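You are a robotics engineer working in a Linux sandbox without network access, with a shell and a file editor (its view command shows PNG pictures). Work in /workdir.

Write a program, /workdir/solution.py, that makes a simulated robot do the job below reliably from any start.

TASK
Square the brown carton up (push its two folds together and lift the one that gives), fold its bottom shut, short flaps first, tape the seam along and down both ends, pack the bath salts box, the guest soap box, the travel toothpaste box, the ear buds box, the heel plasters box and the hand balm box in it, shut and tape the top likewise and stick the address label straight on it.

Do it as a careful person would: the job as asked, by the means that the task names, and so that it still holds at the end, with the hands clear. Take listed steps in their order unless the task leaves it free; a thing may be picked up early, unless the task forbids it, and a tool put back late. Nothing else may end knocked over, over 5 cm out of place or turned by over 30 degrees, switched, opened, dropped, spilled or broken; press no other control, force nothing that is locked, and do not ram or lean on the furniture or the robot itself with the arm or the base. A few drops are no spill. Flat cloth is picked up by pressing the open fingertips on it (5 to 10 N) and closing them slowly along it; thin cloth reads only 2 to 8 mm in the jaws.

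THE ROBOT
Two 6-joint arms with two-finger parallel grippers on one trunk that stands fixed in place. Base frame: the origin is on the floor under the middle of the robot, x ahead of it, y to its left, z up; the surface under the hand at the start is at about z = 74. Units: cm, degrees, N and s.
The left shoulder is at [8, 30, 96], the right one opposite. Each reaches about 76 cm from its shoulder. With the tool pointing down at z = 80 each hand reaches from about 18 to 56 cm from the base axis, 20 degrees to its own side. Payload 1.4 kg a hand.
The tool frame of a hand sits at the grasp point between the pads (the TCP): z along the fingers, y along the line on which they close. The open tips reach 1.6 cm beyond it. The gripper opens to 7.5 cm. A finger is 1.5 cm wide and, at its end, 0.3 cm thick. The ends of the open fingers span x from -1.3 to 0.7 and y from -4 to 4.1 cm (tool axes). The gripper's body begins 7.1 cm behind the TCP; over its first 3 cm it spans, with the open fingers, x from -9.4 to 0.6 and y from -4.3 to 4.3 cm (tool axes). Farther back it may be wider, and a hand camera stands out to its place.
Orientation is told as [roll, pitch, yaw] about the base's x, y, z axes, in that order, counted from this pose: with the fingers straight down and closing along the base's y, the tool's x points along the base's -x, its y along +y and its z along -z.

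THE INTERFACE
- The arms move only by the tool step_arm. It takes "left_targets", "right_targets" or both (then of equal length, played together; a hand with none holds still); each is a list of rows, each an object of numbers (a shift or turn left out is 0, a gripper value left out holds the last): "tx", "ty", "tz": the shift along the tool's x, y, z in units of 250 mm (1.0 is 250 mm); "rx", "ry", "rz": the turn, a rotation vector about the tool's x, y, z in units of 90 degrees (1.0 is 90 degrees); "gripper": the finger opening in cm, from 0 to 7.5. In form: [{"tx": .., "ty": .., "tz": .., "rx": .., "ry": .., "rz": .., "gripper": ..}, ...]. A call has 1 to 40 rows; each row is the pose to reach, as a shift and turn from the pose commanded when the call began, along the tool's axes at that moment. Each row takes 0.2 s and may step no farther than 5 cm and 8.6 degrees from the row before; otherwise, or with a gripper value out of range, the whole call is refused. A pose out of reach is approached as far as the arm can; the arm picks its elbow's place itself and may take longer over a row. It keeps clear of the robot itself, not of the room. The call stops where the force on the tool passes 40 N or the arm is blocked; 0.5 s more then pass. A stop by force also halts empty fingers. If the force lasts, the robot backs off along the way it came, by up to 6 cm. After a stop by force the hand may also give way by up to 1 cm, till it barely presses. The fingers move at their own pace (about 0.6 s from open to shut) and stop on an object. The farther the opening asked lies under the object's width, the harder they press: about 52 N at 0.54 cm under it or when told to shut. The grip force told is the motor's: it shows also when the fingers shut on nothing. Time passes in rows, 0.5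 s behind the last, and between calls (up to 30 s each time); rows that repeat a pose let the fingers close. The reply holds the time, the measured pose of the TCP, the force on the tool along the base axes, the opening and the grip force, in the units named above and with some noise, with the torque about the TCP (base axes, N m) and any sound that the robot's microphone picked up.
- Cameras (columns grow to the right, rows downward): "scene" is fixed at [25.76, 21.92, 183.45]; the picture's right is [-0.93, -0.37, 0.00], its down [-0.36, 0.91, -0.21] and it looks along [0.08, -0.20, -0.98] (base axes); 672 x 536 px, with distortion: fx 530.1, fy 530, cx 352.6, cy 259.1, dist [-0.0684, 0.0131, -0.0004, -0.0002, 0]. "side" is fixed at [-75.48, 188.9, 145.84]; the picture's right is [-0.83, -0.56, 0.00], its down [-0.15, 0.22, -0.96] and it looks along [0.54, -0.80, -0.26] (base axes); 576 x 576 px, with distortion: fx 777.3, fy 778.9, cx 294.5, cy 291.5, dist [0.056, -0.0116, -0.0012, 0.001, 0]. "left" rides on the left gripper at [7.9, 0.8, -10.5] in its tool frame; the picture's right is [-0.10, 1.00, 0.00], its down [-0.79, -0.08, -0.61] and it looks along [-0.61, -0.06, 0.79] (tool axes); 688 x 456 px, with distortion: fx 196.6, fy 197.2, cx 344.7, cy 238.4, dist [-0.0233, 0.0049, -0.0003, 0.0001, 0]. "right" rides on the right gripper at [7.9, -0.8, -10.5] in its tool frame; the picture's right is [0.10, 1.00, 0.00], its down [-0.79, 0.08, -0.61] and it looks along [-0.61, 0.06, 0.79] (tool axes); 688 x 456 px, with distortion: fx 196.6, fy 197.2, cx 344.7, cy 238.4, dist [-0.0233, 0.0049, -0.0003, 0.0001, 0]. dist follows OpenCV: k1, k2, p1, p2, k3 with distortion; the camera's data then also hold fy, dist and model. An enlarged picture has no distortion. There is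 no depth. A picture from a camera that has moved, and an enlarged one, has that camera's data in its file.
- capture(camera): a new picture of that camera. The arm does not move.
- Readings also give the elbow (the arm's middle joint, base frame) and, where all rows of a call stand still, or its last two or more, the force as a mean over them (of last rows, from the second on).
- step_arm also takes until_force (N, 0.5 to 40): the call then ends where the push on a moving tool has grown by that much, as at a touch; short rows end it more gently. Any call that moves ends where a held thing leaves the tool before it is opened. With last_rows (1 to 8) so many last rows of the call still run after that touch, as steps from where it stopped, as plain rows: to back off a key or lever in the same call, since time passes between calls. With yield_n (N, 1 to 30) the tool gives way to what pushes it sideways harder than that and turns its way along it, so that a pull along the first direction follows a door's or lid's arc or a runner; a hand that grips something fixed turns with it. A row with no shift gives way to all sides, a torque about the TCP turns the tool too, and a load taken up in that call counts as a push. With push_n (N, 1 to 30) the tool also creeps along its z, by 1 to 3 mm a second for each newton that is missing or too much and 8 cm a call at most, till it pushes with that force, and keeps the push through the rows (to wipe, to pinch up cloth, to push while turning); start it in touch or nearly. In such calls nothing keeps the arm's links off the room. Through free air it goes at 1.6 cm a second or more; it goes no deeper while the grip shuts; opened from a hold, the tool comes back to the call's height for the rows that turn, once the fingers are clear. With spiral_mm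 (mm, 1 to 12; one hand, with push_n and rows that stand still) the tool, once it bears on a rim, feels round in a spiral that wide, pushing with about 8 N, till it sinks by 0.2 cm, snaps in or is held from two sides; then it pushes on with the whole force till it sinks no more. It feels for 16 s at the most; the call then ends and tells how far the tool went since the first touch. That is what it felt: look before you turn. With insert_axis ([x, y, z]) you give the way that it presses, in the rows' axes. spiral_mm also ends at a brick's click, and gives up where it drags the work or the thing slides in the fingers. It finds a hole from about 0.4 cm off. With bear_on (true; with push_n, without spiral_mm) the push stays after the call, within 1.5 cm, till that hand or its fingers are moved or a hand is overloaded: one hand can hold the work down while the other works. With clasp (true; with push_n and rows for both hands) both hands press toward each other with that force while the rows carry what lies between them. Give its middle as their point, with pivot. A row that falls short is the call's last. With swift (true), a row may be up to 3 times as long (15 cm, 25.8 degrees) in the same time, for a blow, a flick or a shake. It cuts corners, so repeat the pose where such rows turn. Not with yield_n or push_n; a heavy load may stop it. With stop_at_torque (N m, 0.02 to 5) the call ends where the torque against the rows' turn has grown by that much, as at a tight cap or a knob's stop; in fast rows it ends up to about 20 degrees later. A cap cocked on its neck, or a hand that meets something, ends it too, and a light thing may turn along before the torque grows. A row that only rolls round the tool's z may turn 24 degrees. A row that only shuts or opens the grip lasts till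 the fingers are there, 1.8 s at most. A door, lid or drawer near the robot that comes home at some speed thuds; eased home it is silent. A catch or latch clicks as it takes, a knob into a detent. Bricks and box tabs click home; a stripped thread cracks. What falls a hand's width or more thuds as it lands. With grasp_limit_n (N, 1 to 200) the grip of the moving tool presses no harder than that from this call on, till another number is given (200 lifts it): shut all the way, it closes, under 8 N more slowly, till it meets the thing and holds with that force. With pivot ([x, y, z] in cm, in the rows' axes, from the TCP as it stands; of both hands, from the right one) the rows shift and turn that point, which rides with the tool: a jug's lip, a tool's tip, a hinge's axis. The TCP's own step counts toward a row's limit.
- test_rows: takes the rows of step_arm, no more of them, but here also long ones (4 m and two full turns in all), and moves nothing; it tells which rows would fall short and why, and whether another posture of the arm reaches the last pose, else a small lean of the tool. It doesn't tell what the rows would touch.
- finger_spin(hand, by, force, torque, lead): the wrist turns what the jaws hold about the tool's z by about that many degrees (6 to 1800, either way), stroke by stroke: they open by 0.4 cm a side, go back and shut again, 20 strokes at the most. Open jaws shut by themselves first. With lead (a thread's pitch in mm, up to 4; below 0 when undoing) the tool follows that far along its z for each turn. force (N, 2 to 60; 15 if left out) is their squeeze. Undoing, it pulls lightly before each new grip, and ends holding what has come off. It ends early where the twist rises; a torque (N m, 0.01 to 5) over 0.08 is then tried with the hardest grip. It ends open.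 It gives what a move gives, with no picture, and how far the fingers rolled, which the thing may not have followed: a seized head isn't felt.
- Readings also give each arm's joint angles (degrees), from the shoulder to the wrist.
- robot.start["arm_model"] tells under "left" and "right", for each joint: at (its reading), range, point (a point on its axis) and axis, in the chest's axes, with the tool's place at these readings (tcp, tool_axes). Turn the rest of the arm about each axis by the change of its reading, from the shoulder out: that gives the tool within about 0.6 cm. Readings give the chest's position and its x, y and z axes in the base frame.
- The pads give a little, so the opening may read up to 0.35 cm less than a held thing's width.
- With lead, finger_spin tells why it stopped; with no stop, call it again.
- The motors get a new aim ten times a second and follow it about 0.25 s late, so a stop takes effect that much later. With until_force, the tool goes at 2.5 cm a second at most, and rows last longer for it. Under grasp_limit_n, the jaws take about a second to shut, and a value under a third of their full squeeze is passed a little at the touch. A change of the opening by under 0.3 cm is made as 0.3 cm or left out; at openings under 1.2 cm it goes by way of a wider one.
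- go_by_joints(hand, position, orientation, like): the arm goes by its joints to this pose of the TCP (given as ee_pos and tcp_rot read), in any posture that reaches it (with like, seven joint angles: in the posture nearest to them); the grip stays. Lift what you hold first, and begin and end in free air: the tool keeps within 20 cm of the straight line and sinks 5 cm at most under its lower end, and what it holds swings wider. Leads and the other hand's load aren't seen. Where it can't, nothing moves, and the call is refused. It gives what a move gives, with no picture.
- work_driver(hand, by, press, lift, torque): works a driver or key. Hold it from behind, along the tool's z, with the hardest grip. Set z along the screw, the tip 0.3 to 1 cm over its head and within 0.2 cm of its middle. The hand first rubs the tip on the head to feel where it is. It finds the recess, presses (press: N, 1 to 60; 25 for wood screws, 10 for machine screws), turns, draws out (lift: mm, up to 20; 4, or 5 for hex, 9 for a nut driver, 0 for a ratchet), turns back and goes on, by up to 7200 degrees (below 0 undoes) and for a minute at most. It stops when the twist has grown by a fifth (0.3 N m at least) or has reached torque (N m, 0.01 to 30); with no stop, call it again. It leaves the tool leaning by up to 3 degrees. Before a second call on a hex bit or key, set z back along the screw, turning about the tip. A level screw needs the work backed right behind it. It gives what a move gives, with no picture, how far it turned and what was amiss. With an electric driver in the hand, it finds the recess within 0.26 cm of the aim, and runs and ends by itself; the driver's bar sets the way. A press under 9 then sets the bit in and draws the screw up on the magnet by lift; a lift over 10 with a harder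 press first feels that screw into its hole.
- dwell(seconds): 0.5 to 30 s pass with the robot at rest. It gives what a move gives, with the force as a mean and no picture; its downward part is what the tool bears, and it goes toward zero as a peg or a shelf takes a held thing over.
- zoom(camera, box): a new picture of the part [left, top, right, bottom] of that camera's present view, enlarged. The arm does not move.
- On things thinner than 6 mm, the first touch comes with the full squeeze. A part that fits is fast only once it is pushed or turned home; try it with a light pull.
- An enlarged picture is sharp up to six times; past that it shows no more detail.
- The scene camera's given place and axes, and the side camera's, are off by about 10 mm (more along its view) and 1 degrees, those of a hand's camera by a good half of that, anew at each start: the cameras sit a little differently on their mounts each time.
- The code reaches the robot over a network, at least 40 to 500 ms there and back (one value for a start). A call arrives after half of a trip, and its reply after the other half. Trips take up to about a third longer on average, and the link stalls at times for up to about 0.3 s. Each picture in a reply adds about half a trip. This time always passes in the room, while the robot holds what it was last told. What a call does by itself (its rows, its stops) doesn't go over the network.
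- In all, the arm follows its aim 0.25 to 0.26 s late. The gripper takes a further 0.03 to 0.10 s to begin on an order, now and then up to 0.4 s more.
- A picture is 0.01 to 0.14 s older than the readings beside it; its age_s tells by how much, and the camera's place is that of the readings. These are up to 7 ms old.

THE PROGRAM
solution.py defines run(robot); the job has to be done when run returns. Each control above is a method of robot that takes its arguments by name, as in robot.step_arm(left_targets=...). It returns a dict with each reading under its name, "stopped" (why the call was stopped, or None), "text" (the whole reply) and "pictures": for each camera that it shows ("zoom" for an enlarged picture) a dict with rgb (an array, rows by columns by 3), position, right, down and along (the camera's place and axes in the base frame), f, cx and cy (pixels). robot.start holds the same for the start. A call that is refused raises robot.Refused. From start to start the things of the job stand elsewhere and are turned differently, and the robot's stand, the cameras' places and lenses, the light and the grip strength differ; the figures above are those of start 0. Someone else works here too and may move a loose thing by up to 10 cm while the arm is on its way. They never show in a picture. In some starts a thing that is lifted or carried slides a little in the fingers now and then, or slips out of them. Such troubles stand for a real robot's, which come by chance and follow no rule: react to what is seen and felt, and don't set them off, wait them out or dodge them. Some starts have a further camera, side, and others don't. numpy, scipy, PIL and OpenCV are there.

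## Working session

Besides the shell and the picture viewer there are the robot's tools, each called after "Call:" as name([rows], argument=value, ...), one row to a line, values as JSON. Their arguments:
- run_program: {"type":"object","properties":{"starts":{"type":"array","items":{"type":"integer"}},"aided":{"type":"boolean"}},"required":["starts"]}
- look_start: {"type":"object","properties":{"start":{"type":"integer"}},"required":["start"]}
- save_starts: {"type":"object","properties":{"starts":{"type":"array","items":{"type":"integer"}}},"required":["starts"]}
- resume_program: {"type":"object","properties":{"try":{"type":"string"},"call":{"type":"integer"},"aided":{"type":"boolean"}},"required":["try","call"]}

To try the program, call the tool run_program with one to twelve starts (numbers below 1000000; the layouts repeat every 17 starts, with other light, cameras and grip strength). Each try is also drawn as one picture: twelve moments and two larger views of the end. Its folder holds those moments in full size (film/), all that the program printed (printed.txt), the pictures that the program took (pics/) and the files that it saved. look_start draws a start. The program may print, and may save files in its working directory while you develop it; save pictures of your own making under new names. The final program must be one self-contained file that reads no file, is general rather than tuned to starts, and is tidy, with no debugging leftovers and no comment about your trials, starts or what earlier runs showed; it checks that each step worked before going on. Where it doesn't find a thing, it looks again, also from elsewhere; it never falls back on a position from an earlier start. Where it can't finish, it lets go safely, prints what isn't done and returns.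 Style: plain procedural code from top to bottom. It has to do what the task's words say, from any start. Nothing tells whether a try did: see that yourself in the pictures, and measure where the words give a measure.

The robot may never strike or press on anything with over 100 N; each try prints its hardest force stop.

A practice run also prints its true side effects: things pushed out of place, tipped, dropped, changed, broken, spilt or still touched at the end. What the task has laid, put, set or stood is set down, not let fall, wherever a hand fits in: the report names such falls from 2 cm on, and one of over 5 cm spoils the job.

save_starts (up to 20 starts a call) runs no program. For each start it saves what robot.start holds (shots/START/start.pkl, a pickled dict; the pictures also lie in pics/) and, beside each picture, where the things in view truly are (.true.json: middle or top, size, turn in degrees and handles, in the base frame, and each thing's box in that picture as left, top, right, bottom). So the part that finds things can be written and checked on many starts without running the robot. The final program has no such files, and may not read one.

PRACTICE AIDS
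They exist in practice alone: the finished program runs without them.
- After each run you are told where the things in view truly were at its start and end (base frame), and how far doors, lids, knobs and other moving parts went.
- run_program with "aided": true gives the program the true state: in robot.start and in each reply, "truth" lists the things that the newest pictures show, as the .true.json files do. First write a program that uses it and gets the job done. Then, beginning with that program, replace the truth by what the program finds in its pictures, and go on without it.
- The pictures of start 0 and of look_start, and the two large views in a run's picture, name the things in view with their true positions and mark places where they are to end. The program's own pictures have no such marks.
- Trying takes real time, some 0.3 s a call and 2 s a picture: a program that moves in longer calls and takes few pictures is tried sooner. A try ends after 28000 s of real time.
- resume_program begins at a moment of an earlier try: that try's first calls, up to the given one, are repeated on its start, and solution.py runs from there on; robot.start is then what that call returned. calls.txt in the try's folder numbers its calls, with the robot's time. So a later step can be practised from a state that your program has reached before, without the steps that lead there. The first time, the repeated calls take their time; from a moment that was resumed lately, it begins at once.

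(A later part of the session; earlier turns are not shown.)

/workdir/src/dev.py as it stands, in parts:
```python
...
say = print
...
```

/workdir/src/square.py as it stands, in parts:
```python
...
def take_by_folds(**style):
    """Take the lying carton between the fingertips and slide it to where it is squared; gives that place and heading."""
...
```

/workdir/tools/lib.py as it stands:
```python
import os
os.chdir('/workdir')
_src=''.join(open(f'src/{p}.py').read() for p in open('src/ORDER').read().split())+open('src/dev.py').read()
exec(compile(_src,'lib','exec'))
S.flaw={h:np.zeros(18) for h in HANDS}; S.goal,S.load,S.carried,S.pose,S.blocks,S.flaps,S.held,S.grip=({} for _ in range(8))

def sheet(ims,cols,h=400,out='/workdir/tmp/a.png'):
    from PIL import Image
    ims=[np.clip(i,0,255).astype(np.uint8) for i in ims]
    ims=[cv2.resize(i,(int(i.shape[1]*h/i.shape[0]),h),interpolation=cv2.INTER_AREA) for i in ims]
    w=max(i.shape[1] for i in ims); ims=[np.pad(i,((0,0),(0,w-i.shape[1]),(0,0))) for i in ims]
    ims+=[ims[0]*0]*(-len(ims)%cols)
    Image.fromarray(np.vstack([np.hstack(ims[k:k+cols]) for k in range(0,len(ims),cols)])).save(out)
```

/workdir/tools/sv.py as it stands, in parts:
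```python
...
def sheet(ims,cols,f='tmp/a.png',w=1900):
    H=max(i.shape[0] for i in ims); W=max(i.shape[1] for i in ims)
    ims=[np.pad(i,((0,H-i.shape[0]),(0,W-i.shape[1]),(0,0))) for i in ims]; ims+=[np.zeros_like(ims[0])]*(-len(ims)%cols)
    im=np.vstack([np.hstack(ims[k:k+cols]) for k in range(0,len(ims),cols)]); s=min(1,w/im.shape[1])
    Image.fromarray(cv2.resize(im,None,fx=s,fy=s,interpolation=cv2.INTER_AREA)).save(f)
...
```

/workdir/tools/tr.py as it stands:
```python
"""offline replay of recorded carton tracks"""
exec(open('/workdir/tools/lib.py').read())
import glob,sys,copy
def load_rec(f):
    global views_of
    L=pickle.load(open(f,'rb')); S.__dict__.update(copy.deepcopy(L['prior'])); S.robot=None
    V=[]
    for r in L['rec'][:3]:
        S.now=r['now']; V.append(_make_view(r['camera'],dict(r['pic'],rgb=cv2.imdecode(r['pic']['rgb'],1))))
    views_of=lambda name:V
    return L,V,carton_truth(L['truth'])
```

```bash
cd /workdir && sed -n 1,200p src/fold.py
```

```text
# ---------------------------------------------------------------- folding flaps

TIP_BALL = vec(-0.2, 0, 1.1)
FORK, SPREAD = 3.5, 6.5
BREAK_ANGLES = (0, 15, 30, 45, 60, 75, 90)
BREAK_REACH = (6.0, 6.0, 6.2, 6.3, 6.0, 5.6, 5.3)
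INTO_PINCH, OVER_FLAP = -1.2 * Z, 3.0 * Z


def with_tip(pose, push, tip=TIP_BALL):
    """The same pose, pushing with the fingertips."""
    return placed(point_of(pose, tip), pose[1], tip, push)


def facing(face):
    pair = SHORT_FACES if face in SHORT_FACES else LONG_FACES
    return pair[face == pair[0]]


def outward(face):
    return S.pose["carton"][1] @ wall_frame(face, S.shear)[1]


def seam_direction():
    """The way that the tape runs: along the carton, from the robot's right to its left."""
    along = S.pose["carton"][1][:, 0]
    return along * np.sign(along[1])


def faces_for_hands(pair):
    """The face of a pair that lies on each hand's side."""
    left = max(pair, key=lambda face: outward(face)[1])
    return {"left": left, "right": facing(left)}


def note_flaps(pair, end, angle):
    S.flaps.update({(face, end): angle for face in pair})
    note_carton(S.pose["carton"])


def flap_spot(face, end, angle, reach=None):
    """Where the middle of the fingertips lies when they touch a flap's outer face, and that face's normal."""
    pose = compose(S.pose["carton"], flap_frame(face, end, angle, S.shear))
    reach = np.interp(angle, BREAK_ANGLES, BREAK_REACH) if reach is None else reach
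    return point_of(pose, vec(0, reach, 0.6 + WALL / 2)), pose[1][:, 2]


def folded_with(face, end):
    """A flap and those that it comes to lie on."""
    return [(face, end)] + [(short, end) for short in SHORT_FACES if face in LONG_FACES]


def flap_blocks(face, end, angle):
    return blocks_at(S.pose["carton"], [flap_block(face, end, angle, S.shear)])


def touches(hand, spot, normal, touched, blocks, rival, R=ORIENTATIONS, opening=0.0):
    """All poses with the fingertips at a spot on some blocks' face, and their margins."""
    R = R[R[:, :, 2] @ normal < -0.25]
    poses = spot - R @ TIP_BALL, R
    return poses, np.minimum(margin(hand, poses, hand_balls(opening, 1.0), blocks, rival),
                             3 * clearance(moved(hand_balls(opening, -1.0), poses), touched))


def best_touch(hand, spot, normal, rival, shifts=()):
    """The pose that presses most squarely on a spot of the carton and leaves room, also for these shifts, and its margin."""
    poses, margins = touches(hand, spot, normal, room(), room(*CARTON_PARTS), rival)
    margins = np.minimum.reduce([margins] + [slack(hand, shifted(poses, by)) / 6 for by in (4 * normal, *shifts)])
    k = np.argmax(np.minimum(margins, 2.0) - poses[1][:, :, 2] @ normal)
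    return pick(poses, k), margins[k]


def ghost(spot, out):
    """Balls about where a hand will be that reaches for a spot from outside and above."""
    return np.array([(*(spot + d * unit(out + 1.5 * Z)), d / 3) for d in (1, 4, 8, 12)])


def push_flap(hand, face, end, path, tip, holding):
    """Fold a flap as hard as it takes, while the other hand backs the light carton."""
    helper, out = other(hand), outward(face)
    push, held = 4.0 if face in SHORT_FACES else 6.0, where(helper)[0]
    for pose, angle in zip(path[1:], BREAK_ANGLES[1:]):
        normal = flap_spot(face, end, angle)[1]
        for _ in range(4):
            move(**{hand: [with_tip(pose, -push * normal, tip)], helper: [with_tip(holding, push * (normal @ out) * out)]}, step=1.0)
            slid = (where(helper)[0] - held) @ out
            lag = (point_of(where(hand), tip) - point_of(pose, tip) - slid * out) @ normal + 0.08 * push
            push = np.clip(push + 1.8 * (lag - 0.4), 2.0, 18.0)
            if lag < 1.0:
                break


def fork_tip(flip):
    return vec(-0.2, flip * (FORK / 2 + 0.15), 1.3)


def fork_options(hand, face, end, angle, flip, rival, leans):
    """Poses in which the open fingers straddle a flap at this angle and the outer one's pad bears on it, and their margins."""
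    slant, lean = grid(range(-60, 61, 6), leans)
    c, s = cos_sin(slant)
    R = S.pose["carton"][1] @ flap_frame(face, end, lean)[1] @ tool(vec(s, -c, 0), flip * Z)
    spot, normal = flap_spot(face, end, angle)
    poses = spot - 0.3 * normal - R @ fork_tip(flip), R
    margins = margin(hand, poses, hand_balls(FORK), room(*folded_with(face, end)), rival)
    return poses, margins if angle else np.minimum(margins, slack(hand, shifted(poses, OVER_FLAP)) / 6 + 0.5)


def plan_fork(hand, face, end, rival, first=(0,), later=range(-40, 1, 8)):
    """The pinch of a flap, the poses that fold it with the outer finger, and their least margin."""
    plans = [smoothest(hand, [fork_options(hand, face, end, angle, flip, rival, later if angle else first) for angle in BREAK_ANGLES])
             for flip in (1, -1)]
    path, least = max(plans, key=lambda plan: plan[1])
    return shifted(path[0], (FORK / 2 - 0.15 - WALL / 2) * outward(face) + INTO_PINCH), path, least


def fork_flap(hand, face, end, path, holding):
    """Let go of a pinched flap and fold it."""
    fingers(**{hand: FORK})
    move(**{hand: path[:1]}, step=1.0)
    push_flap(hand, face, end, path, fork_tip(np.sign(path[0][1][:, 1] @ outward(face))), holding)


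def plan_short_breaks(end):
    """The right hand's pinch of its short flap, each hand's poses that fold its flap, and the least margin."""
    faces = faces_for_hands(SHORT_FACES)
    rival = ghost(flap_spot(faces["right"], end, 0)[0], np.zeros(3))
    pinch, paths, margins = {}, {}, {}
    for hand in ("left", "right", "left"):
        pinch[hand], paths[hand], margins[hand] = plan_fork(hand, faces[hand], end, rival)
        rival = body_balls(hand, pinch[hand], hand_balls(0))
    return pinch["right"], paths, min(margins.values())


def break_short_flaps(end):
    """Fold the short flaps for the first time: the left one while the right one is pinched, which keeps the
    carton square, and the right one while the left hand backs the end wall."""
    faces = faces_for_hands(SHORT_FACES)
    pinch, paths, least = plan_short_breaks(end)
    dbg("break short", least.round(1), *[desc(h, paths[h][k]) for h in HANDS for k in (0, -1)])
    stop, out = flap_spot(faces["left"], end, 0, -0.9)
    fingers(left=FORK, right=5)
    go("left", shifted(paths["left"][0], OVER_FLAP + out))
    go("right", shifted(pinch, OVER_FLAP - INTO_PINCH))
    stayed("carton")
    move([shifted(paths["left"][0], out)], [pinch], step=1.0)
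    fingers(5, right=0)
    pinched("right")
    fork_flap("left", faces["left"], end, paths["left"], pinch)
    dbg(fl('left'))
    move(paths["left"][:2:-1] + [shifted(paths["left"][3], 3 * Z)], [pinch], step=1.5)
    note_flaps([faces["left"]], end, 45.0)
    backing, also = best_touch("left", stop, out, np.vstack([body_balls("right", pose, hand_balls(FORK)) for pose in paths["right"]]))
    dbg("backing", also, desc("left", backing))
    fingers(left=0)
    go("left", shifted(backing, 2.5 * out))
    move([backing], step=0.8)
    fork_flap("right", faces["right"], end, paths["right"], backing)
    dbg(fl('right'))
    move([backing, shifted(backing, 2.5 * out)], paths["right"][:2:-1] + [shifted(paths["right"][3], 3 * Z)], step=1.5)
    note_flaps([faces["right"]], end, 45.0)


OVERBEND = (20, 55, 90, 120, 148)


def plan_overbend(end):
    """For each hand the poses that press its short flap deep into the carton, and the least margin."""
    faces = faces_for_hands(SHORT_FACES)
    blocks = room(*[(face, end) for face in SHORT_FACES])
    rivals = [ghost(flap_spot(faces["right"], end, angle)[0], outward(faces["right"])) for angle in OVERBEND]
    paths, margins = {}, {}
    for hand in 2 * HANDS:
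        face = faces[hand]
        paths[hand], margins[hand] = smoothest(hand, [
            touches(hand, *flap_spot(face, end, angle, 5.0 + (angle < 60)), flap_blocks(face, end, max(angle, 40)), blocks, rival)
            for angle, rival in zip(OVERBEND, rivals)])
        rivals = [body_balls(hand, pose, hand_balls(0, 1.0)) for pose in paths[hand]]
    return paths, min(margins.values())


def overbend_short_flaps(end):
    """Press both short flaps in so far and so long that they spring back to about level."""
    faces = faces_for_hands(SHORT_FACES)
    paths, least = plan_overbend(end)
    dbg("overbend", least.round(1), *[desc(h, paths[h][k]) for h in HANDS for k in (0, -1)])
    fingers(left=0, right=0)
    for hand in HANDS:
        go(hand, paths[hand][0])
    move(**{hand: [with_tip(pose, -min(3, angle / 30) * flap_spot(faces[hand], end, angle)[1])
                   for pose, angle in zip(paths[hand], OVERBEND)] for hand in HANDS}, step=1.0)
    rest(20)
    dbg(fl("held"))
    move(**{hand: paths[hand][::-1] for hand in HANDS}, step=1.5)
    note_flaps(SHORT_FACES, end, 90.0)


def side_touches(spot, normal, touched, blocks, rival):
    """The right hand touches a long side with both fingers, side by side, so that the carton cannot swivel."""
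```

```bash
cd /workdir && sed -n 200,300p src/fold.py; grep -h "held th" runs/117_start*/log.txt runs/113_start*/log.txt | grep -E "lt=|rt=" | cut -c1-90 | awk '{print}' | head -50
```

```text
    """The right hand touches a long side with both fingers, side by side, so that the carton cannot swivel."""
    R = aim(heading_of(seam_direction()) - 90, np.arange(30, 80, 5), np.zeros(10))
    return touches("right", spot, normal, touched, blocks, rival, R, SPREAD)


def plan_long_breaks(end):
    """The left hand's pinch and poses for the far flap, the right one's for the near flap and wall, and the least margin."""
    faces = faces_for_hands(LONG_FACES)
    far, near = faces["left"], faces["right"]
    stop, out = flap_spot(near, end, 0, -0.8)
    pinch, far_path, least = plan_fork("left", far, end, ghost(stop, 3 * out))
    rival = body_balls("left", pinch, hand_balls(0))
    _, near_path, also = plan_fork("right", near, end, rival, (-16, -24, -32), (-16, -24, -32))
    blocks = room("walls", *folded_with(near, end))
    backing, third = smoothest("right", [side_touches(stop + d * out, out, room(), blocks, rival) for d in (2.5, 0)])
    return pinch, far_path, near_path, backing, min(least, also, third)


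def break_long_flaps(end):
    """Fold each long flap down and hold it till its crease gives; they spring back about half way."""
    faces = faces_for_hands(LONG_FACES)
    pinch, far_path, near_path, backing, least = plan_long_breaks(end)
    dbg("break long", least.round(1), desc("left", pinch), desc("left", far_path[-1]), desc("right", near_path[0]), desc("right", near_path[-1]), desc("right", backing[1]))
    fingers(left=5, right=FORK)
    go("left", shifted(pinch, OVER_FLAP - INTO_PINCH))
    go("right", shifted(near_path[0], OVER_FLAP + outward(faces["right"])))
    stayed("carton")
    move([pinch], [shifted(near_path[0], outward(faces["right"]))], step=1.0)
    fingers(5, left=0)
    pinched("left")
    fork_flap("right", faces["right"], end, near_path, pinch)
    move([pinch], [with_tip(near_path[-1], -8 * Z)])
    rest(15)
    move(right=near_path[:0:-1], step=1.5)
    dbg(fl("back"))
    note_flaps([faces["right"]], end, 53.0)
    fingers(right=SPREAD)
    go("right", backing[0])
    move(right=backing[1:], step=0.8)
    fork_flap("left", faces["left"], end, far_path[:5], backing[1])
    move([far_path[3], far_path[2], shifted(far_path[2], 4 * Z)], backing[::-1], step=1.5)
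    note_flaps([faces["left"]], end, 37.0)


def pinches(depth, alongs=(0.0,)):
    """Ways to pinch a flap, in its own frame: anywhere along it, slanted within its plane and either way round."""
    along, slant, flip = grid(alongs, range(-60, 61, 6), (1, -1))
    c, s = cos_sin(slant)
    return vec(along, FLAP - depth, 0), tool(vec(s, -c, 0), vec(0, 0, flip))


def carry_by_short_flaps(end, target):
    """Pinch both short flaps, set the carton down at a pose and pull it square."""
    faces = faces_for_hands(SHORT_FACES)
    start, grips, paths = S.pose["carton"], pinches(1.3), {}
    flaps = lambda hand, t: compose(between(start, target, t), flap_frame(faces[hand], end, 0, S.shear + t * (91 - S.shear)))
    for hand in HANDS:
        own = [one for name, blocks in carton_parts(S.flaps).items() if name != (faces[hand], end) for one in blocks]
        first = compose(flaps(hand, 0), grips)
        margins = np.minimum.reduce([margin(hand, first, hand_balls(5), room((faces[hand], end))), slack(hand, shifted(first, OVER_FLAP - INTO_PINCH)) / 6,
                             margin(hand, compose(flaps(hand, 1), grips), hand_balls(3), room(*CARTON_PARTS) + blocks_at(target, own))])
        k = np.argmax(np.minimum(margins, 2.5) - abs(grips[1][:, 0, 2]))
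        paths[hand] = [shifted(compose(flaps(hand, t), pick(grips, k)), 0.5 * Z * (0 < t < 1)) for t in np.linspace(0, 1, 7)]
        dbg('carry', hand, margins[k])
    fingers(left=5, right=5)
    for hand in HANDS:
        go(hand, shifted(paths[hand][0], OVER_FLAP - INTO_PINCH))
    stayed("carton")
    move(**{hand: paths[hand][:1] for hand in HANDS}, step=1.0)
    fingers(5, left=0, right=0)
    pinched(*HANDS)
    move(**paths, step=1.0, hold=2)
    fingers(left=4, right=4)
    lift(OVER_FLAP - INTO_PINCH, *HANDS)
    note_carton(target, 90.0)


def angles_of(pair, end):
    return np.array([S.flaps.get((face, end), 0.0) for face in pair])


def look_at_flaps(pair, end):
    stand_by(*HANDS)
    track(*[(face, end) for face in pair])
    return angles_of(pair, end)


def fold_short_flaps(end):
    if angles_of(SHORT_FACES, end).min() < 25:
        break_short_flaps(end)
        look_at_flaps(SHORT_FACES, end)
    overbend_short_flaps(end)
    require(look_at_flaps(SHORT_FACES, end).min() > 72, "the short flaps do not stay down")
855 held th=87.4 lb=90 lt=131 rb=90 rt=144 [50.1, -11.1, 79.2] -65.0 90
371 held th=87.5 lb=153 lt=1 rb=150 [36.5, -6.4, 86.6] -66.0 90
886 held th=87.4 lb=90 lt=132 rb=90 rt=144 [50.3, -11.0, 79.2] -67.0 90
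342 held th=87.5 lb=152 lt=1 rb=149 [36.3, -7.5, 86.6] -65.0 90
793 held th=87.4 lb=90 lt=131 rb=90 rt=144 [50.3, -11.8, 79.2] -65.0 90
444 held th=87.5 lb=146 lt=1 rb=148 [36.1, -7.3, 86.6] -65.0 90
915 held th=87.4 lb=90 lt=108 rb=90 rt=144 [50.3, -11.6, 79.2] -67.0 90
937 held th=87.4 lb=90 lt=108 rb=90 rt=144 [50.3, -11.6, 79.2] -67.0 90
959 held th=87.4 lb=90 lt=108 rb=90 rt=144 [50.3, -11.6, 79.2] -67.0 90
981 held th=87.4 lb=90 lt=108 rb=90 rt=144 [50.3, -11.6, 79.2] -67.0 90
1003 held th=87.4 lb=90 lt=108 rb=90 rt=144 [50.3, -11.6, 79.2] -67.0 90
414 held th=87.4 lb=144 lt=1 rb=151 [35.9, -7.1, 86.6] -64.0 90
910 held th=87.4 lb=90 lt=132 rb=90 rt=144 [50.6, -11.6, 79.2] -66.0 90
247 held th=87.5 lb=152 lt=1 rb=152 [36.7, -7.3, 86.6] -63.0 90
680 held th=87.4 lb=90 lt=143 rb=90 rt=144 [50.1, -11.5, 79.2] -65.0 90
391 held th=87.4 lb=152 lt=1 rb=150 [36.0, -6.9, 86.6] -66.0 90
352 held th=87.5 lb=152 lt=1 rb=151 [36.2, -7.0, 86.6] -66.0 90
781 held th=87.4 lb=90 lt=131 rb=90 rt=144 [50.0, -11.1, 79.2] -67.0 90
324 held th=87.5 lb=145 lt=1 rb=151 [36.5, -7.6, 86.6] -64.0 90
745 held th=87.4 lb=90 lt=131 rb=90 rt=144 [50.1, -11.1, 79.2] -64.0 90
752 held th=87.5 lb=90 lt=132 rb=90 rt=144 [50.5, -10.9, 79.2] -66.0 90
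346 held th=87.5 lb=149 lt=1 rb=151 [36.3, -7.2, 86.6] -65.0 90
835 held th=87.4 lb=90 lt=132 rb=90 rt=144 [50.0, -11.3, 79.2] -65.0 90
436 held th=87.4 lb=152 lt=1 rb=149 [36.3, -6.4, 86.6] -66.0 90
886 held th=87.4 lb=90 lt=131 rb=90 rt=144 [50.2, -11.4, 79.2] -67.0 90
362 held th=87.5 lb=145 lt=1 rb=151 [36.2, -7.3, 86.6] -66.0 90
810 held th=87.4 lb=90 lt=131 rb=90 rt=144 [50.7, -11.2, 79.2] -70.0 90
294 held th=87.5 lb=153 lt=1 rb=150 [36.2, -7.0, 86.6] -66.0 90
748 held th=87.4 lb=90 lt=131 rb=90 rt=144 [50.4, -11.5, 79.2] -67.0 90
321 held th=87.4 lb=145 lt=1 rb=150 [36.3, -7.0, 86.6] -66.0 90
808 held th=87.4 lb=90 lt=132 rb=90 rt=144 [50.2, -11.3, 79.2] -66.0 90
295 held th=87.5 lb=150 lt=1 rb=152 [36.2, -7.0, 86.6] -66.0 90
339 held th=87.4 lb=147 lt=1 rb=149 [36.2, -7.0, 86.6] -65.0 90
805 held th=87.4 lb=90 lt=146 rb=90 rt=144 [51.0, -9.9, 79.2] -66.0 90
274 held th=87.5 lb=151 lt=1 rb=151 [36.2, -7.1, 86.6] -66.0 90
707 held th=87.4 lb=90 lt=131 rb=90 rt=144 [50.7, -11.7, 79.2] -67.0 90
340 held th=87.5 lb=152 lt=1 rb=152 [36.0, -6.7, 86.6] -66.0 90
802 held th=87.4 lb=90 lt=146 rb=90 rt=144 [49.7, -10.1, 79.2] -70.0 90
294 held th=87.4 lb=143 lt=1 rb=151 [36.1, -6.7, 86.6] -65.0 90
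720 held th=87.4 lb=90 lt=131 rb=90 rt=144 [50.2, -11.9, 79.2] -67.0 90
292 held th=87.4 lb=154 lt=1 rb=150 [36.3, -7.5, 86.6] -63.0 90
902 held th=87.4 lb=90 lt=146 rb=90 rt=144 [50.1, -10.8, 79.2] -66.0 90
```

```bash
cd /workdir && export OMP_NUM_THREADS=1 && cat > tmp/g5.py <<'E'
exec(open('/workdir/tools/tr.py').read())
ims=[]
for f in ['runs/117_start46/rec_0867_track.pkl','runs/117_start46/rec_0923_track.pkl']:
    L,V,_=load_rec(f); ims+=[v.rgb for v in V]
    say({k:(t['centre'],t['yaw'],t.get('tilt')) for k,t in L['truth'].items() if 'box' in k})
sheet(ims,3,420)
E
python3 tmp/g5.py
```

```text
{'bath salts box': ([45.1, -12.7, 76.6], 116.0, 3), 'guest soap box': ([43.1, -21.6, 76.2], -63.0, 0), 'travel toothpaste box': ([38.0, -12.5, 76.1], 115.0, 0), 'ear buds box': ([44.9, -13.6, 80.5], 24.0, 3), 'heel plasters box': ([49.2, -19.9, 75.9], 116.0, 0), 'hand balm box': ([38.4, -16.1, 79.6], -64.0, 2)}
{'bath salts box': ([45.4, -12.7, 76.6], 114.0, 3), 'guest soap box': ([43.1, -21.4, 76.2], -66.0, 0), 'travel toothpaste box': ([38.3, -12.2, 76.1], 114.0, 0), 'ear buds box': ([45.1, -13.5, 80.4], 23.0, 3), 'heel plasters box': ([49.2, -20.0, 75.9], 113.0, 0), 'hand balm box': ([38.6, -15.8, 79.6], -66.0, 2)}
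```

View /workdir/tmp/a.png

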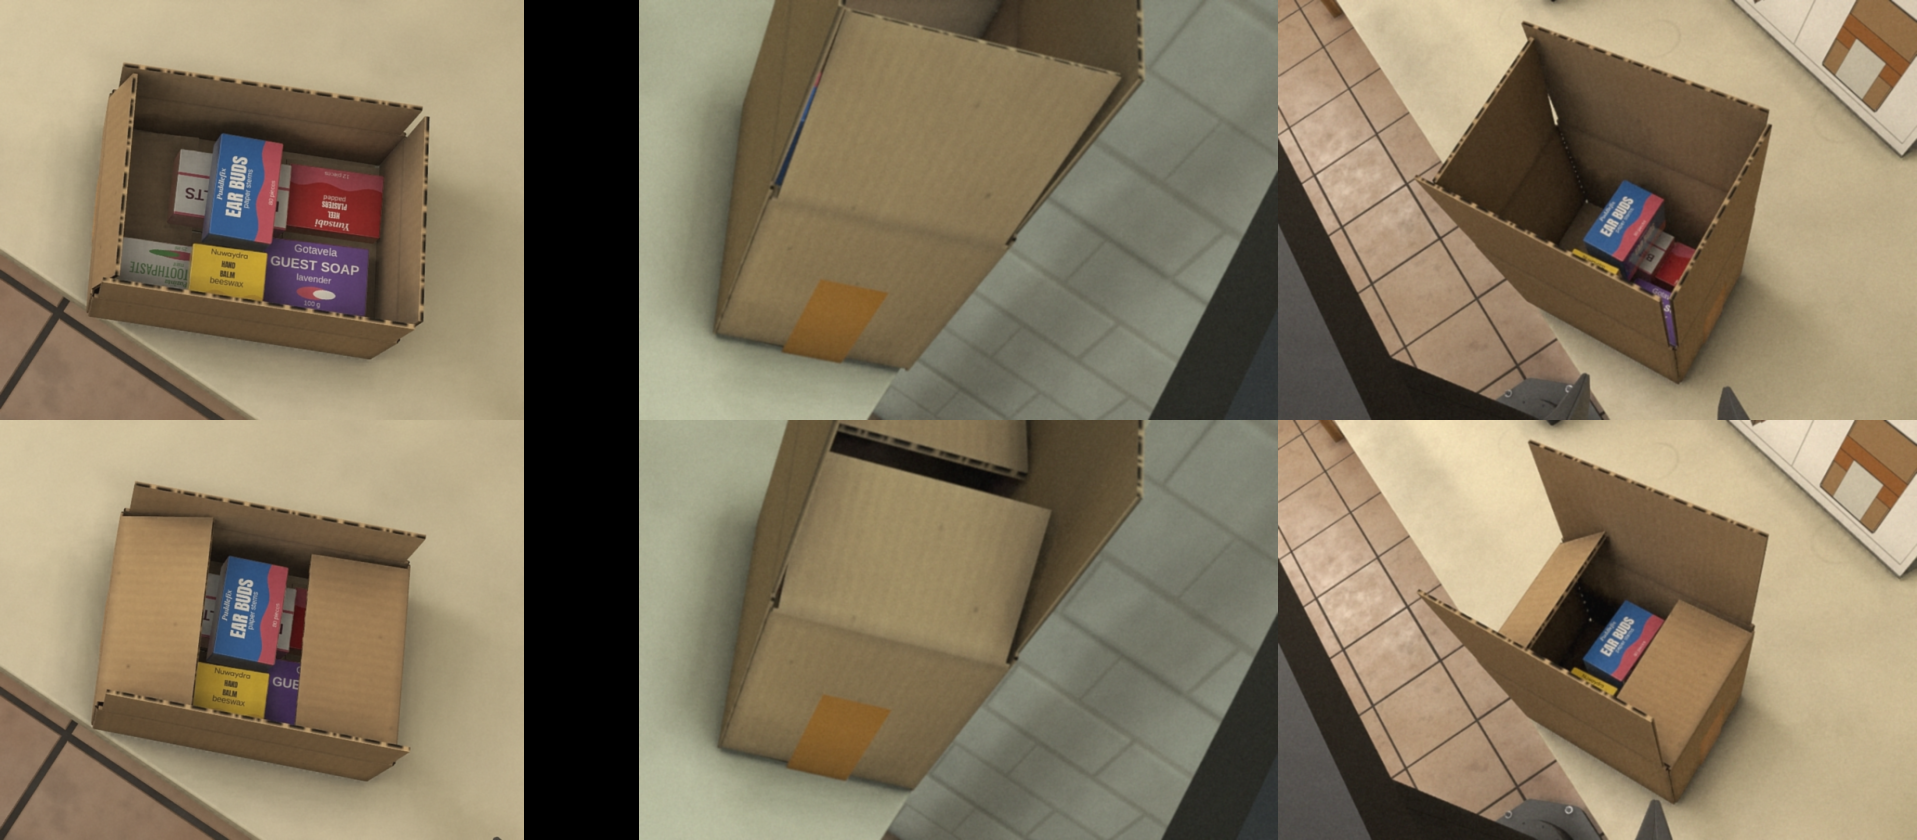

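```bash
cd /workdir && cat src/square.py; awk '/^ *\[call (19|2[0-9]|3[01])[0-9] |^(19|2[0-9]|3[01])[0-9] /' runs/117_start51/log.txt | grep -v SEEN | cut -c1-250 | head -50
```

```text
# ---------------------------------------------------------------- squaring the carton up

# For each angle between the walls: the push along the diagonal, the pushes down on the left and the right fold, the
# right fingers' tilt toward the carton, the height of the left fingertips, and how far the carton has slid along.
SQUARING = np.array([(9, 18, 6, 0, 15, 0.2, 0), (15, 20, 6, 0, 15, 0.2, 0), (21, 20, 6, 0, 15, 0.2, 0), (30, 18, 6, 0, 14, 0.2, 0),
                     (50, 11, 4, 0, 10, 0.2, 0), (70, 7, 2, 0, 4, 0.4, 0), (88, 5, 0, 0, 0, 0.9, 1), (105, 4, 0, 2, -5, 0.6, 1),
                     (120, 3, 0, 6, -8, 0.6, 1)])
SPRING_BACK = ((130, 7), (138, 6), (125, 4), (110, 2), (95, 1), (85, 0))
PRYING = ((9, 13), (9, 16), (9, 19), (12, 23), (20, 24), (28, 21), (36, 18), (40, 16))
FINGER_BACK, FINGER_SLOPE = vec(-1.3, 0, 1.6), vec(-0.7, 0, -1)


def flat_place(pose):
    """Where the lying carton's lower wall has its middle, and its heading."""
    return point_of(pose, wall_frame("front", S.shear)[0]) * (1, 1, 0) + TABLE * Z, heading_of(pose[1][:, 0])


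def note_flat(place, heading, shear):
    R = flat_axes(heading)
    note_carton((place + WALL / 2 * Z - R @ wall_frame("front", shear)[0], R), shear)


def squaring_place():
    return vec(47.5, np.clip(flat_place(S.pose["carton"])[0][1], -3, 3), TABLE), -90.0


def at_folds(place, heading, angle, push, left_down=5.0, down=0.0, tilt=15.0, height=0.2, leans=(8.0, 10.0), out=0.0, roll=None):
    """The hands' poses at the two folds. The right fold lies under the sloping back of the fingers and rises with them.

    With a roll, the left hand is open and the edge of its outer pad bears on the lower layer of the card alone."""
    along, frame, (c, s) = toward(heading), turn(Z, heading + 90), cos_sin(angle)
    left = place - (11 + out + 0.35 * s) * along + height * Z
    right = place + (11 + out + 15 * c + 0.35 * s) * along + (15 * s + (0.4 if roll else 0.7)) * Z
    way, up_the_slope = unit(left - right), 0.6 + angle / 40 if roll else 1.4
    left_axes = frame @ (rpy(-roll, 8 - leans[0], 0) if roll else rpy(-30 - max(angle - 60, 0) / 3, -leans[0], 0))
    right_axes = frame @ turn(X, tilt) @ turn(Y, -leans[1] - 0.3 * min(angle, 70)) @ TOOL_DOWN @ turn(Z, -90)
    return {"left": placed(left, left_axes, TIP + 3.75 * bool(roll) * Y, -push * way * (1, 1, 0) - left_down * Z),
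            "right": placed(right, right_axes, FINGER_BACK + up_the_slope * FINGER_SLOPE, push * way - down * Z)}


def reach_for_folds(**style):
    """The hands' leans that suit the carton's place best, and their poses just outside the folds."""
    options = np.arange(-22.0, 45, 6)
    leans, outside = [], {}
    for hand in HANDS:
        poses = [at_folds(*flat_place(S.pose["carton"]), S.shear, 0, 4, leans=(lean, lean), out=1.6, **style)[hand] for lean in options]
        margins = [min(margin(hand, pose[:2], riding(hand), room(*CARTON_PARTS)[1:]), slack(hand, shifted(pose, 4 * Z)) / 6, 2.5) for pose in poses]
        k = np.argmax(margins - abs(options - 8) / 30)
        dbg('folds', hand, options[k], margins[k])
        leans.append(options[k])
        outside[hand] = poses[k]
    return np.array(leans), outside


def move_both(rows, **options):
    move(**{hand: [row[hand] for row in rows] for hand in HANDS}, **options)


def raised(row, by):
    return {hand: shifted(pose[:2], by * Z) for hand, pose in row.items()}


def take_by_folds(**style):
    """Take the lying carton between the fingertips and slide it to where it is squared; gives that place and heading."""
    fingers(left=7.5 * ("roll" in style), right=0)
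    for hand, pose in raised(reach_for_folds(**style)[1], 4).items():
        go(hand, pose)
    stayed("carton")
    (place, heading), target = flat_place(S.pose["carton"]), squaring_place()
    leans, outside = reach_for_folds(**style)
    move_both([raised(outside, 3), outside], step=0.8, hold=1)
    move_both([at_folds(place + t * (target[0] - place), heading + t * wrap(target[1] - heading), S.shear, push * (1 - S.shear / 100),
                        leans=leans + t * ((8, 10) - leans), **style)
               for t, push in ((0, 0), (0, 6), (0, 11), (0.25, 11), (0.5, 11), (0.75, 11), (1, 11))], step=0.9, swing=3.0)
    note_flat(*target, S.shear)
    dbg(fl('slid'))
    return target


def pry_open(roll, tilt, strength):
    """Push the folds of the flat carton together and lift the right one till the carton gapes."""
    place, heading = take_by_folds(roll=roll, tilt=tilt)

    def at(angle, push, down, out=0.0):
        return at_folds(place, heading, angle, push, down, tilt=tilt, out=out, roll=roll)

    for angle, push in PRYING:
        move_both([at(max(angle, S.shear), strength * push, 6)], step=1.0, hold=1)
        dbg(fl(angle))
    rest(3.0)
    move_both([at(28, 6, 3), at(20, 0, 1), at(18, 0, 0, 2.0), raised(at(18, 0, 0, 3.0), 5)], step=1.0)
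    note_flat(place, heading, 12.0)


def push_folds_together():
    """Push the folds together, lift the right one and lead it on well past square, since the creases spring back."""
    place, heading = take_by_folds()
    slide = max(place[1] + 3, 0) * toward(heading)
    rows = [at_folds(place + slid * slide, heading, *stage) for *stage, slid in SQUARING[SQUARING[:, 0] >= S.shear - 3]]
    move_both([row for row in rows for _ in range(2)], step=1.0)
    dbg(fl('pushed'))
    move([shifted(rows[-1]["left"][:2], 14 * unit(Z - toward(heading)))])
    rows = [at_folds(place + slide, heading, angle, 0, 0, down, -8)["right"] for angle, down in SPRING_BACK]
    move(right=[row for row in rows for _ in range(2)] + [shifted(rows[-1][:2], 5 * toward(heading) + 3 * Z)], step=1.0)
    note_flat(place + slide, heading, 88.0)


def square_up():
    track()
    for style in ((38, 12, 1.0), (43, 18, 1.1), (34, 6, 1.2)):
        if S.shear < 55:
            clear_table()
        if S.shear < 14:
            pry_open(*style)
            stand_by(*HANDS)
            track()
        if 5.5 < S.shear < 55:
            clear_table()
            push_folds_together()
            stand_by(*HANDS)
            track()
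    require(S.shear >= 55, "the carton stays flat")
190 faces guest soap box [3.3 3.9 5.4 2.6 7.8 4.6] [8.2 5.2 3. ]
191 shift guest soap box left [1.5 1.5 0.3] (hd 174 lean 12 q [44.  1. -0.]) (hd -175 lean 12 q [39.  1. -0.]) [28.  32.  75.5]
194 seen from left 78.7 [ 0.2 -0.1 -0.2] 0.3
196 gap 5.2 5.2 [ 0.2 -0.   0.1]
207 folds left 26.0 1.6
207 folds right 8.0 2.5
213 TRACK true [45.2  5.4 74.6] hd -69 up [-0. -1.  0.] th 2  | prior (0.2,-0.3,-0.1) hd 0.4 sh -3  | seen (-0.0,-0.0,0.1) hd -0.0 sh 1  0.95
213 folds left 26.0 1.4
213 folds right 8.0 2.5
  [call 215 step_arm: stopped in row 8 (left hand): the force on the tool passed its limit a F [1.7, -1.3, -0.5] [-2.1, -2.2, 1.6]]
215 TROUBLE Trouble('a move was stopped') @ square_up:1895 > pry_open:1863 > take_by_folds:1853 > move_both:1837 > move:322 > play:348  th=2.0  [42.2, 13.6, 74.2] -70.0 0
226 TRACK true [44.4  7.3 74.6] hd -70 up [ 0. -1. -0.] th 2  | prior (0.7,-2.0,0.1) hd 0.9 sh 1  | seen (0.0,-0.0,0.2) hd -0.2 sh 1  0.96
230 TRACK true [44.4  7.3 74.6] hd -70 up [ 0. -1. -0.] th 2  | prior (0.0,-0.0,0.2) hd -0.2 sh 1  | seen (0.0,-0.0,0.2) hd -0.2 sh 1  0.97
233 folds left 32.0 1.1
233 folds right 8.0 2.5
239 TRACK true [44.5  7.4 74.6] hd -70 up [-0. -1.  0.] th 2  | prior (0.0,-0.0,0.2) hd -0.3 sh 1  | seen (-0.0,-0.0,0.1) hd -0.0 sh 1  0.95
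239 folds left 32.0 1.2
239 folds right 8.0 2.5
  [call 241 step_arm: stopped in row 12 (left hand): the force on the tool passed its limit  F [4.0, 0.4, -3.6] [-3.6, -2.9, 1.4]]
241 TROUBLE Trouble('a move was stopped') @ square_up:1895 > pry_open:1863 > take_by_folds:1853 > move_both:1837 > move:322 > play:348  th=2.0  [41.9, 15.5, 74.2] -71.0 0
252 TRACK true [43.7 10.4 74.6] hd -71 up [-0. -1. -0.] th 2  | prior (0.7,-3.1,0.1) hd 0.7 sh 1  | seen (-0.1,-0.0,0.2) hd -0.5 sh 2  0.95
256 TRACK true [43.7 10.4 74.6] hd -71 up [-0. -1. -0.] th 2  | prior (-0.1,-0.0,0.2) hd -0.5 sh 2  | seen (-0.0,-0.0,0.2) hd -0.5 sh 2  0.96
261 shift bath salts box left [1.5 1.5 0.3] (hd 9 lean 30 q [-3.  1.  0.]) (hd 36 lean 30 q [16.  0.  0.]) [48. 60. 76.]
264 seen from left 80.4 [ 0.1 -0.1 -0. ] 0.2
266 gap 5.1 5.2 [ 0.1 -0.   0.2]
278 shift guest soap box right [-1.1  1.5 -0.5] (hd 49 lean 52 q [-1. 17. 48.]) (hd -7 lean 48 q [-27.  -1.   2.]) [ 52.  -36.   75.5]
  [call 281 text: right hand out of reach, approached as far as the arm can: row 4 (row 4: the arm would meet the robot's body; short by 3.6 cm and 5.0 degrees)]
281 TROUBLE Trouble('a move was stopped') @ square_up:1893 > clear_table:2753 > move_aside:2653 > shift_box:2547 > take_box:2453 > go:682 > move:322 > play:348  th=2.0  [41.3, 17.5, 74.2] -71.0 0
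  [call 283 text: right hand out of reach, approached as far as the arm can: row 1 (row 1: the arm would meet the robot's body; short by 1.4 cm and 1.0 degrees)]
  [call 286 text: right hand out of reach, approached as far as the arm can: row 2 (row 2: joint 4, 6 at its end (1 is at the shoulder); short by 1.0 cm and 3.0 degrees)]
290 TRACK true [49.2 -6.7 74.6] hd -37 up [-0. -1. -0.] th 3  | prior (-5.5,17.0,0.2) hd -34.8 sh 1  | seen (0.0,-0.1,0.1) hd -0.1 sh 0  0.92
294 TRACK true [49.2 -6.7 74.6] hd -37 up [-0.01 -1.   -0.  ] th 3  | prior (0.0,-0.1,0.1) hd -0.1 sh -0  | seen (0.0,-0.1,0.1) hd -0.1 sh 0  0.94
297 folds left 8.0 2.5
297 folds right 8.0 -7.4
298 TROUBLE Trouble('a place is out of reach') @ square_up:1895 > pry_open:1863 > take_by_folds:1848 > go:661 > require:191  th=2.0  [43.2, -2.2, 74.2] -36.0 0
304 TRACK true [49.2 -6.7 74.6] hd -37 up [-0.01 -1.   -0.  ] th 3  | prior (0.0,-0.1,0.1) hd -0.1 sh 0  | seen (0.0,-0.1,0.1) hd -0.1 sh 0  0.94
308 TRACK true [49.2 -6.7 74.6] hd -37 up [-0.01 -1.   -0.  ] th 3  | prior (0.0,-0.1,0.1) hd -0.1 sh -0  | seen (0.0,-0.1,0.1) hd -0.1 sh 0  0.94
311 folds left 8.0 2.5
311 folds right 8.0 -7.4
312 TROUBLE Trouble('a place is out of reach') @ square_up:1895 > pry_open:1863 > take_by_folds:1848 > go:661 > require:191  th=2.0  [43.2, -2.2, 74.2] -36.0 0
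318 TRACK true [49.2 -6.7 74.6] hd -37 up [-0.01 -1.   -0.  ] th 3  | prior (0.0,-0.1,0.1) hd -0.1 sh -0  | seen (-0.0,-0.1,0.1) hd -0.1 sh 0  0.91
```

```bash
cd /workdir && for s in 46 50 45 55; do echo == $s; grep -B3 -A1 "TROUBLE.*\(square_up\|clear_table\)" runs/117_start$s/log.txt | grep -v "^Trouble\|SEEN" | cut -c1-230; done
```

```text
== 46
245 36 th=2.0  [46.5, -3.1, 76.0] -91.0 9
246 40 th=2.0  [46.6, -3.0, 76.2] -91.0 10
254 TRACK true [ 46.8 -10.9  74.6] hd -90 up [ 0. -1. -0.] th 2  | prior (0.7,0.6,1.3) hd -0.1 sh 10  | seen (0.1,0.2,0.0) hd 0.3 sh 0  0.92
254 TROUBLE Trouble('the carton stays flat') @ square_up:1903 > require:191  th=2.0  [46.8, -3.4, 74.2] -90.0 0
--
273 folds left 8.0 2.5
273 folds right 8.0 2.5
  [call 275 step_arm: stopped in row 5 (left hand): the force on the tool passed its limit a F [2.2, -0.1, -0.2] [0.1, -1.1, 0.8]]
275 TROUBLE Trouble('a move was stopped') @ square_up:1895 > pry_open:1863 > take_by_folds:1853 > move_both:1837 > move:322 > play:348  th=2.0  [46.8, -3.4, 74.2] -90.0 0
== 50
89 seen from right 78.3 [ 0.2 -0.  -0.2] 0.4
91 gap 5.5 5.6 [0.2 0.2 0.3]
  [call 92 step_arm: stopped in row 5 (right hand): the held thing left the tool; the comma F [0.5, -0.2, 0.5] [-5.1, -0.4, 0.5]]
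92 TROUBLE Trouble('a move was stopped') @ clear_table:2753 > move_aside:2653 > shift_box:2547 > take_box:2464 > lift:704 > move:322 > play:348  th=2.0  [36.6, 10.4, 74.2] -105.0 0
--
271 folds left 8.0 2.5
271 folds right 8.0 2.5
  [call 273 step_arm: stopped in row 6 (left hand): the force on the tool passed its limit a F [-3.3, 0.8, 1.2] [-0.4, 0.0, 0.6]]
273 TROUBLE Trouble('a move was stopped') @ square_up:1900 > push_folds_together:1878 > take_by_folds:1853 > move_both:1837 > move:322 > play:348  th=10.8  [46.1, -3.2, 74.2] -86.0 0
== 45
106 seen from left 0.0 [ 1.2  1.5 -1.7] 8.0
109 faces heel plasters box [1.8 2.3 2.5 3.8 2.5 3.4] [7.5 5.  2.4]
112 TROUBLE Trouble('the heel plasters box has moved') @ clear_table:2753 > move_aside:2653 > shift_box:2547 > take_box:2454 > seen_from:1393 > stayed:1375 > require:191  th=2.0  [35.5, 11.6, 74.2] -84.0 0
--
197 folds left 8.0 2.5
197 folds right 8.0 2.5
  [call 199 step_arm: stopped in row 6 (left hand): the force on the tool passed its limit a F [-0.5, 0.7, 0.2] [0.0, -0.1, -0.9]]
199 TROUBLE Trouble('a move was stopped') @ square_up:1895 > pry_open:1863 > take_by_folds:1853 > move_both:1837 > move:322 > play:348  th=2.0  [45.5, 2.7, 74.2] -88.0 0
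== 55
106 seen from left 84.4 [-0.  -0.2 -0.1] 0.2
108 gap 3.3 3.4 [0.  0.2 0.1]
  [call 110 step_arm: stopped in row 4 (left hand): the held thing left the tool; the comman F [-9.0, 1.2, -1.6] [0.1, -0.4, -0.4]]
110 TROUBLE Trouble('a move was stopped') @ clear_table:2753 > move_aside:2653 > shift_box:2548 > set_box_down:2537 > go:682 > move:322 > play:348  th=None  [41.7, 0.3, 74.2] -63.0 0
--
219 folds left 44.0 2.5
219 folds right 8.0 2.5
  [call 221 step_arm: stopped in row 3 (left hand): the force on the tool passed its limit a F [-0.4, 1.5, 0.8] [-0.2, 1.3, -0.8]]
221 TROUBLE Trouble('a move was stopped') @ square_up:1895 > pry_open:1863 > take_by_folds:1853 > move_both:1837 > move:322 > play:348  th=2.0  [41.0, 13.7, 74.2] -72.0 0
```

```bash
cd /workdir && for r in 100 101 102 103 104 105 106 107 108 109 110 111 112 113 117; do n=$(cat runs/${r}_start*/log.txt 2>/dev/null | grep -c " slid th"); m=$(cat runs/${r}_start*/log.txt 2>/dev/null | grep -c "TROUBLE.*take_by_folds.*move_both"); echo $r $n $m; done; grep -B1 "TROUBLE.*take_by_folds.*move_both" runs/1[01]*_start*/log.txt | grep "call" | cut -c1-170; grep -h "force on the tool" runs/11[0-7]*/log.txt | wc -l; grep -n "JOINT_LAG\|JOINT_STIFFNESS" src/kin.py
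```

```text
100 0 0
101 0 0
102 0 0
103 0 0
104 9 3
105 0 0
106 0 0
107 0 0
108 0 0
109 0 0
110 35 2
111 0 0
112 0 0
113 39 0
117 41 6
runs/104_start0/log.txt-  [call 181 step_arm: stopped in row 3 (left hand): the force on the tool passed its limit a F [-1.4, 0.5, 2.2] [-0.7, 0.3, -0.1]]
runs/104_start0/log.txt-  [call 206 step_arm: stopped in row 3 (left hand): the force on the tool passed its limit a F [-1.1, 0.1, 2.3] [-0.3, 1.7, -0.6]]
runs/104_start0/log.txt-  [call 230 step_arm: stopped in row 3 (left hand): the force on the tool passed its limit a F [-1.5, 0.0, 2.5] [0.4, 0.5, -0.1]]
runs/110_start21/log.txt-  [call 209 step_arm: stopped in row 5 (left hand): the force on the tool passed its limit a F [-0.1, 0.8, 1.1] [0.3, -1.0, -0.5]]
runs/110_start26/log.txt-  [call 196 step_arm: stopped in row 6 (left hand): the force on the tool passed its limit a F [1.8, -0.8, 0.1] [-0.6, 0.6, -0.9]]
runs/117_start45/log.txt-  [call 199 step_arm: stopped in row 6 (left hand): the force on the tool passed its limit a F [-0.5, 0.7, 0.2] [0.0, -0.1, -0.9]]
runs/117_start46/log.txt-  [call 275 step_arm: stopped in row 5 (left hand): the force on the tool passed its limit a F [2.2, -0.1, -0.2] [0.1, -1.1, 0.8]]
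runs/117_start50/log.txt-  [call 273 step_arm: stopped in row 6 (left hand): the force on the tool passed its limit a F [-3.3, 0.8, 1.2] [-0.4, 0.0, 0.6]]
runs/117_start51/log.txt-  [call 215 step_arm: stopped in row 8 (left hand): the force on the tool passed its limit a F [1.7, -1.3, -0.5] [-2.1, -2.2, 1.6]]
runs/117_start51/log.txt-  [call 241 step_arm: stopped in row 12 (left hand): the force on the tool passed its limit  F [4.0, 0.4, -3.6] [-3.6, -2.9, 1.4]]
runs/117_start55/log.txt-  [call 221 step_arm: stopped in row 3 (left hand): the force on the tool passed its limit a F [-0.4, 1.5, 0.8] [-0.2, 1.3, -0.8]]
11
24:JOINT_STIFFNESS = np.array([80.0, 80.0, 80.0, 11.0, 11.0, 11.0])
25:JOINT_LAG = np.array([0.24, 0.55, 0.55, 0.5, 0.45, 0.4])
```

```bash
cd /workdir && for f in runs/11[37]_start*; do echo -n "$(basename $f): "; grep -E "^[0-9]+ 40 th=|pushed th" $f/log.txt | sed -E 's/^[0-9]+ (40|pushed) th=([0-9.]+).*/\1:\2/' | tr '\n' ' '; echo; done
```

```text
113_start18: 40:2.0 40:2.0 40:2.0 40:2.0 40:2.0 40:28.9 pushed:128.0 
113_start29: 40:2.0 40:2.0 40:28.5 pushed:134.4 
113_start30: 40:35.5 pushed:134.9 
113_start32: 40:2.0 40:2.0 40:29.1 pushed:131.9 
113_start33: 40:2.0 40:30.8 pushed:135.0 
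113_start34: 40:2.0 40:29.3 pushed:135.0 
113_start37: 40:2.0 40:32.9 pushed:134.9 
113_start38: 40:2.0 40:2.0 40:28.5 pushed:135.0 
113_start39: 
113_start41: 40:2.0 40:33.5 pushed:134.9 
113_start44: 40:34.1 pushed:135.0 
113_start48: 40:2.0 40:2.0 40:29.2 pushed:135.0 
117_start35: 40:2.0 40:2.0 40:28.8 pushed:134.0 
117_start36: 40:31.9 pushed:135.0 
117_start45: 40:2.0 40:32.9 pushed:134.7 
117_start46: 40:2.0 40:2.0 40:2.0 40:2.0 40:31.6 pushed:135.0 
117_start50: 40:2.0 40:2.0 40:32.9 40:34.4 pushed:134.8 
117_start51: 40:2.0 
117_start54: 40:34.7 pushed:133.9 
117_start55: 40:2.0 40:2.0 40:30.5 pushed:135.0 
117_start56: 40:2.0 40:2.0 40:28.6 pushed:135.0 
117_start58: 40:2.0 40:2.0 40:28.6 pushed:134.5 
117_start61: 40:2.0 40:31.1 pushed:135.0 
117_start65: 40:2.0 40:33.9 pushed:135.0 
```

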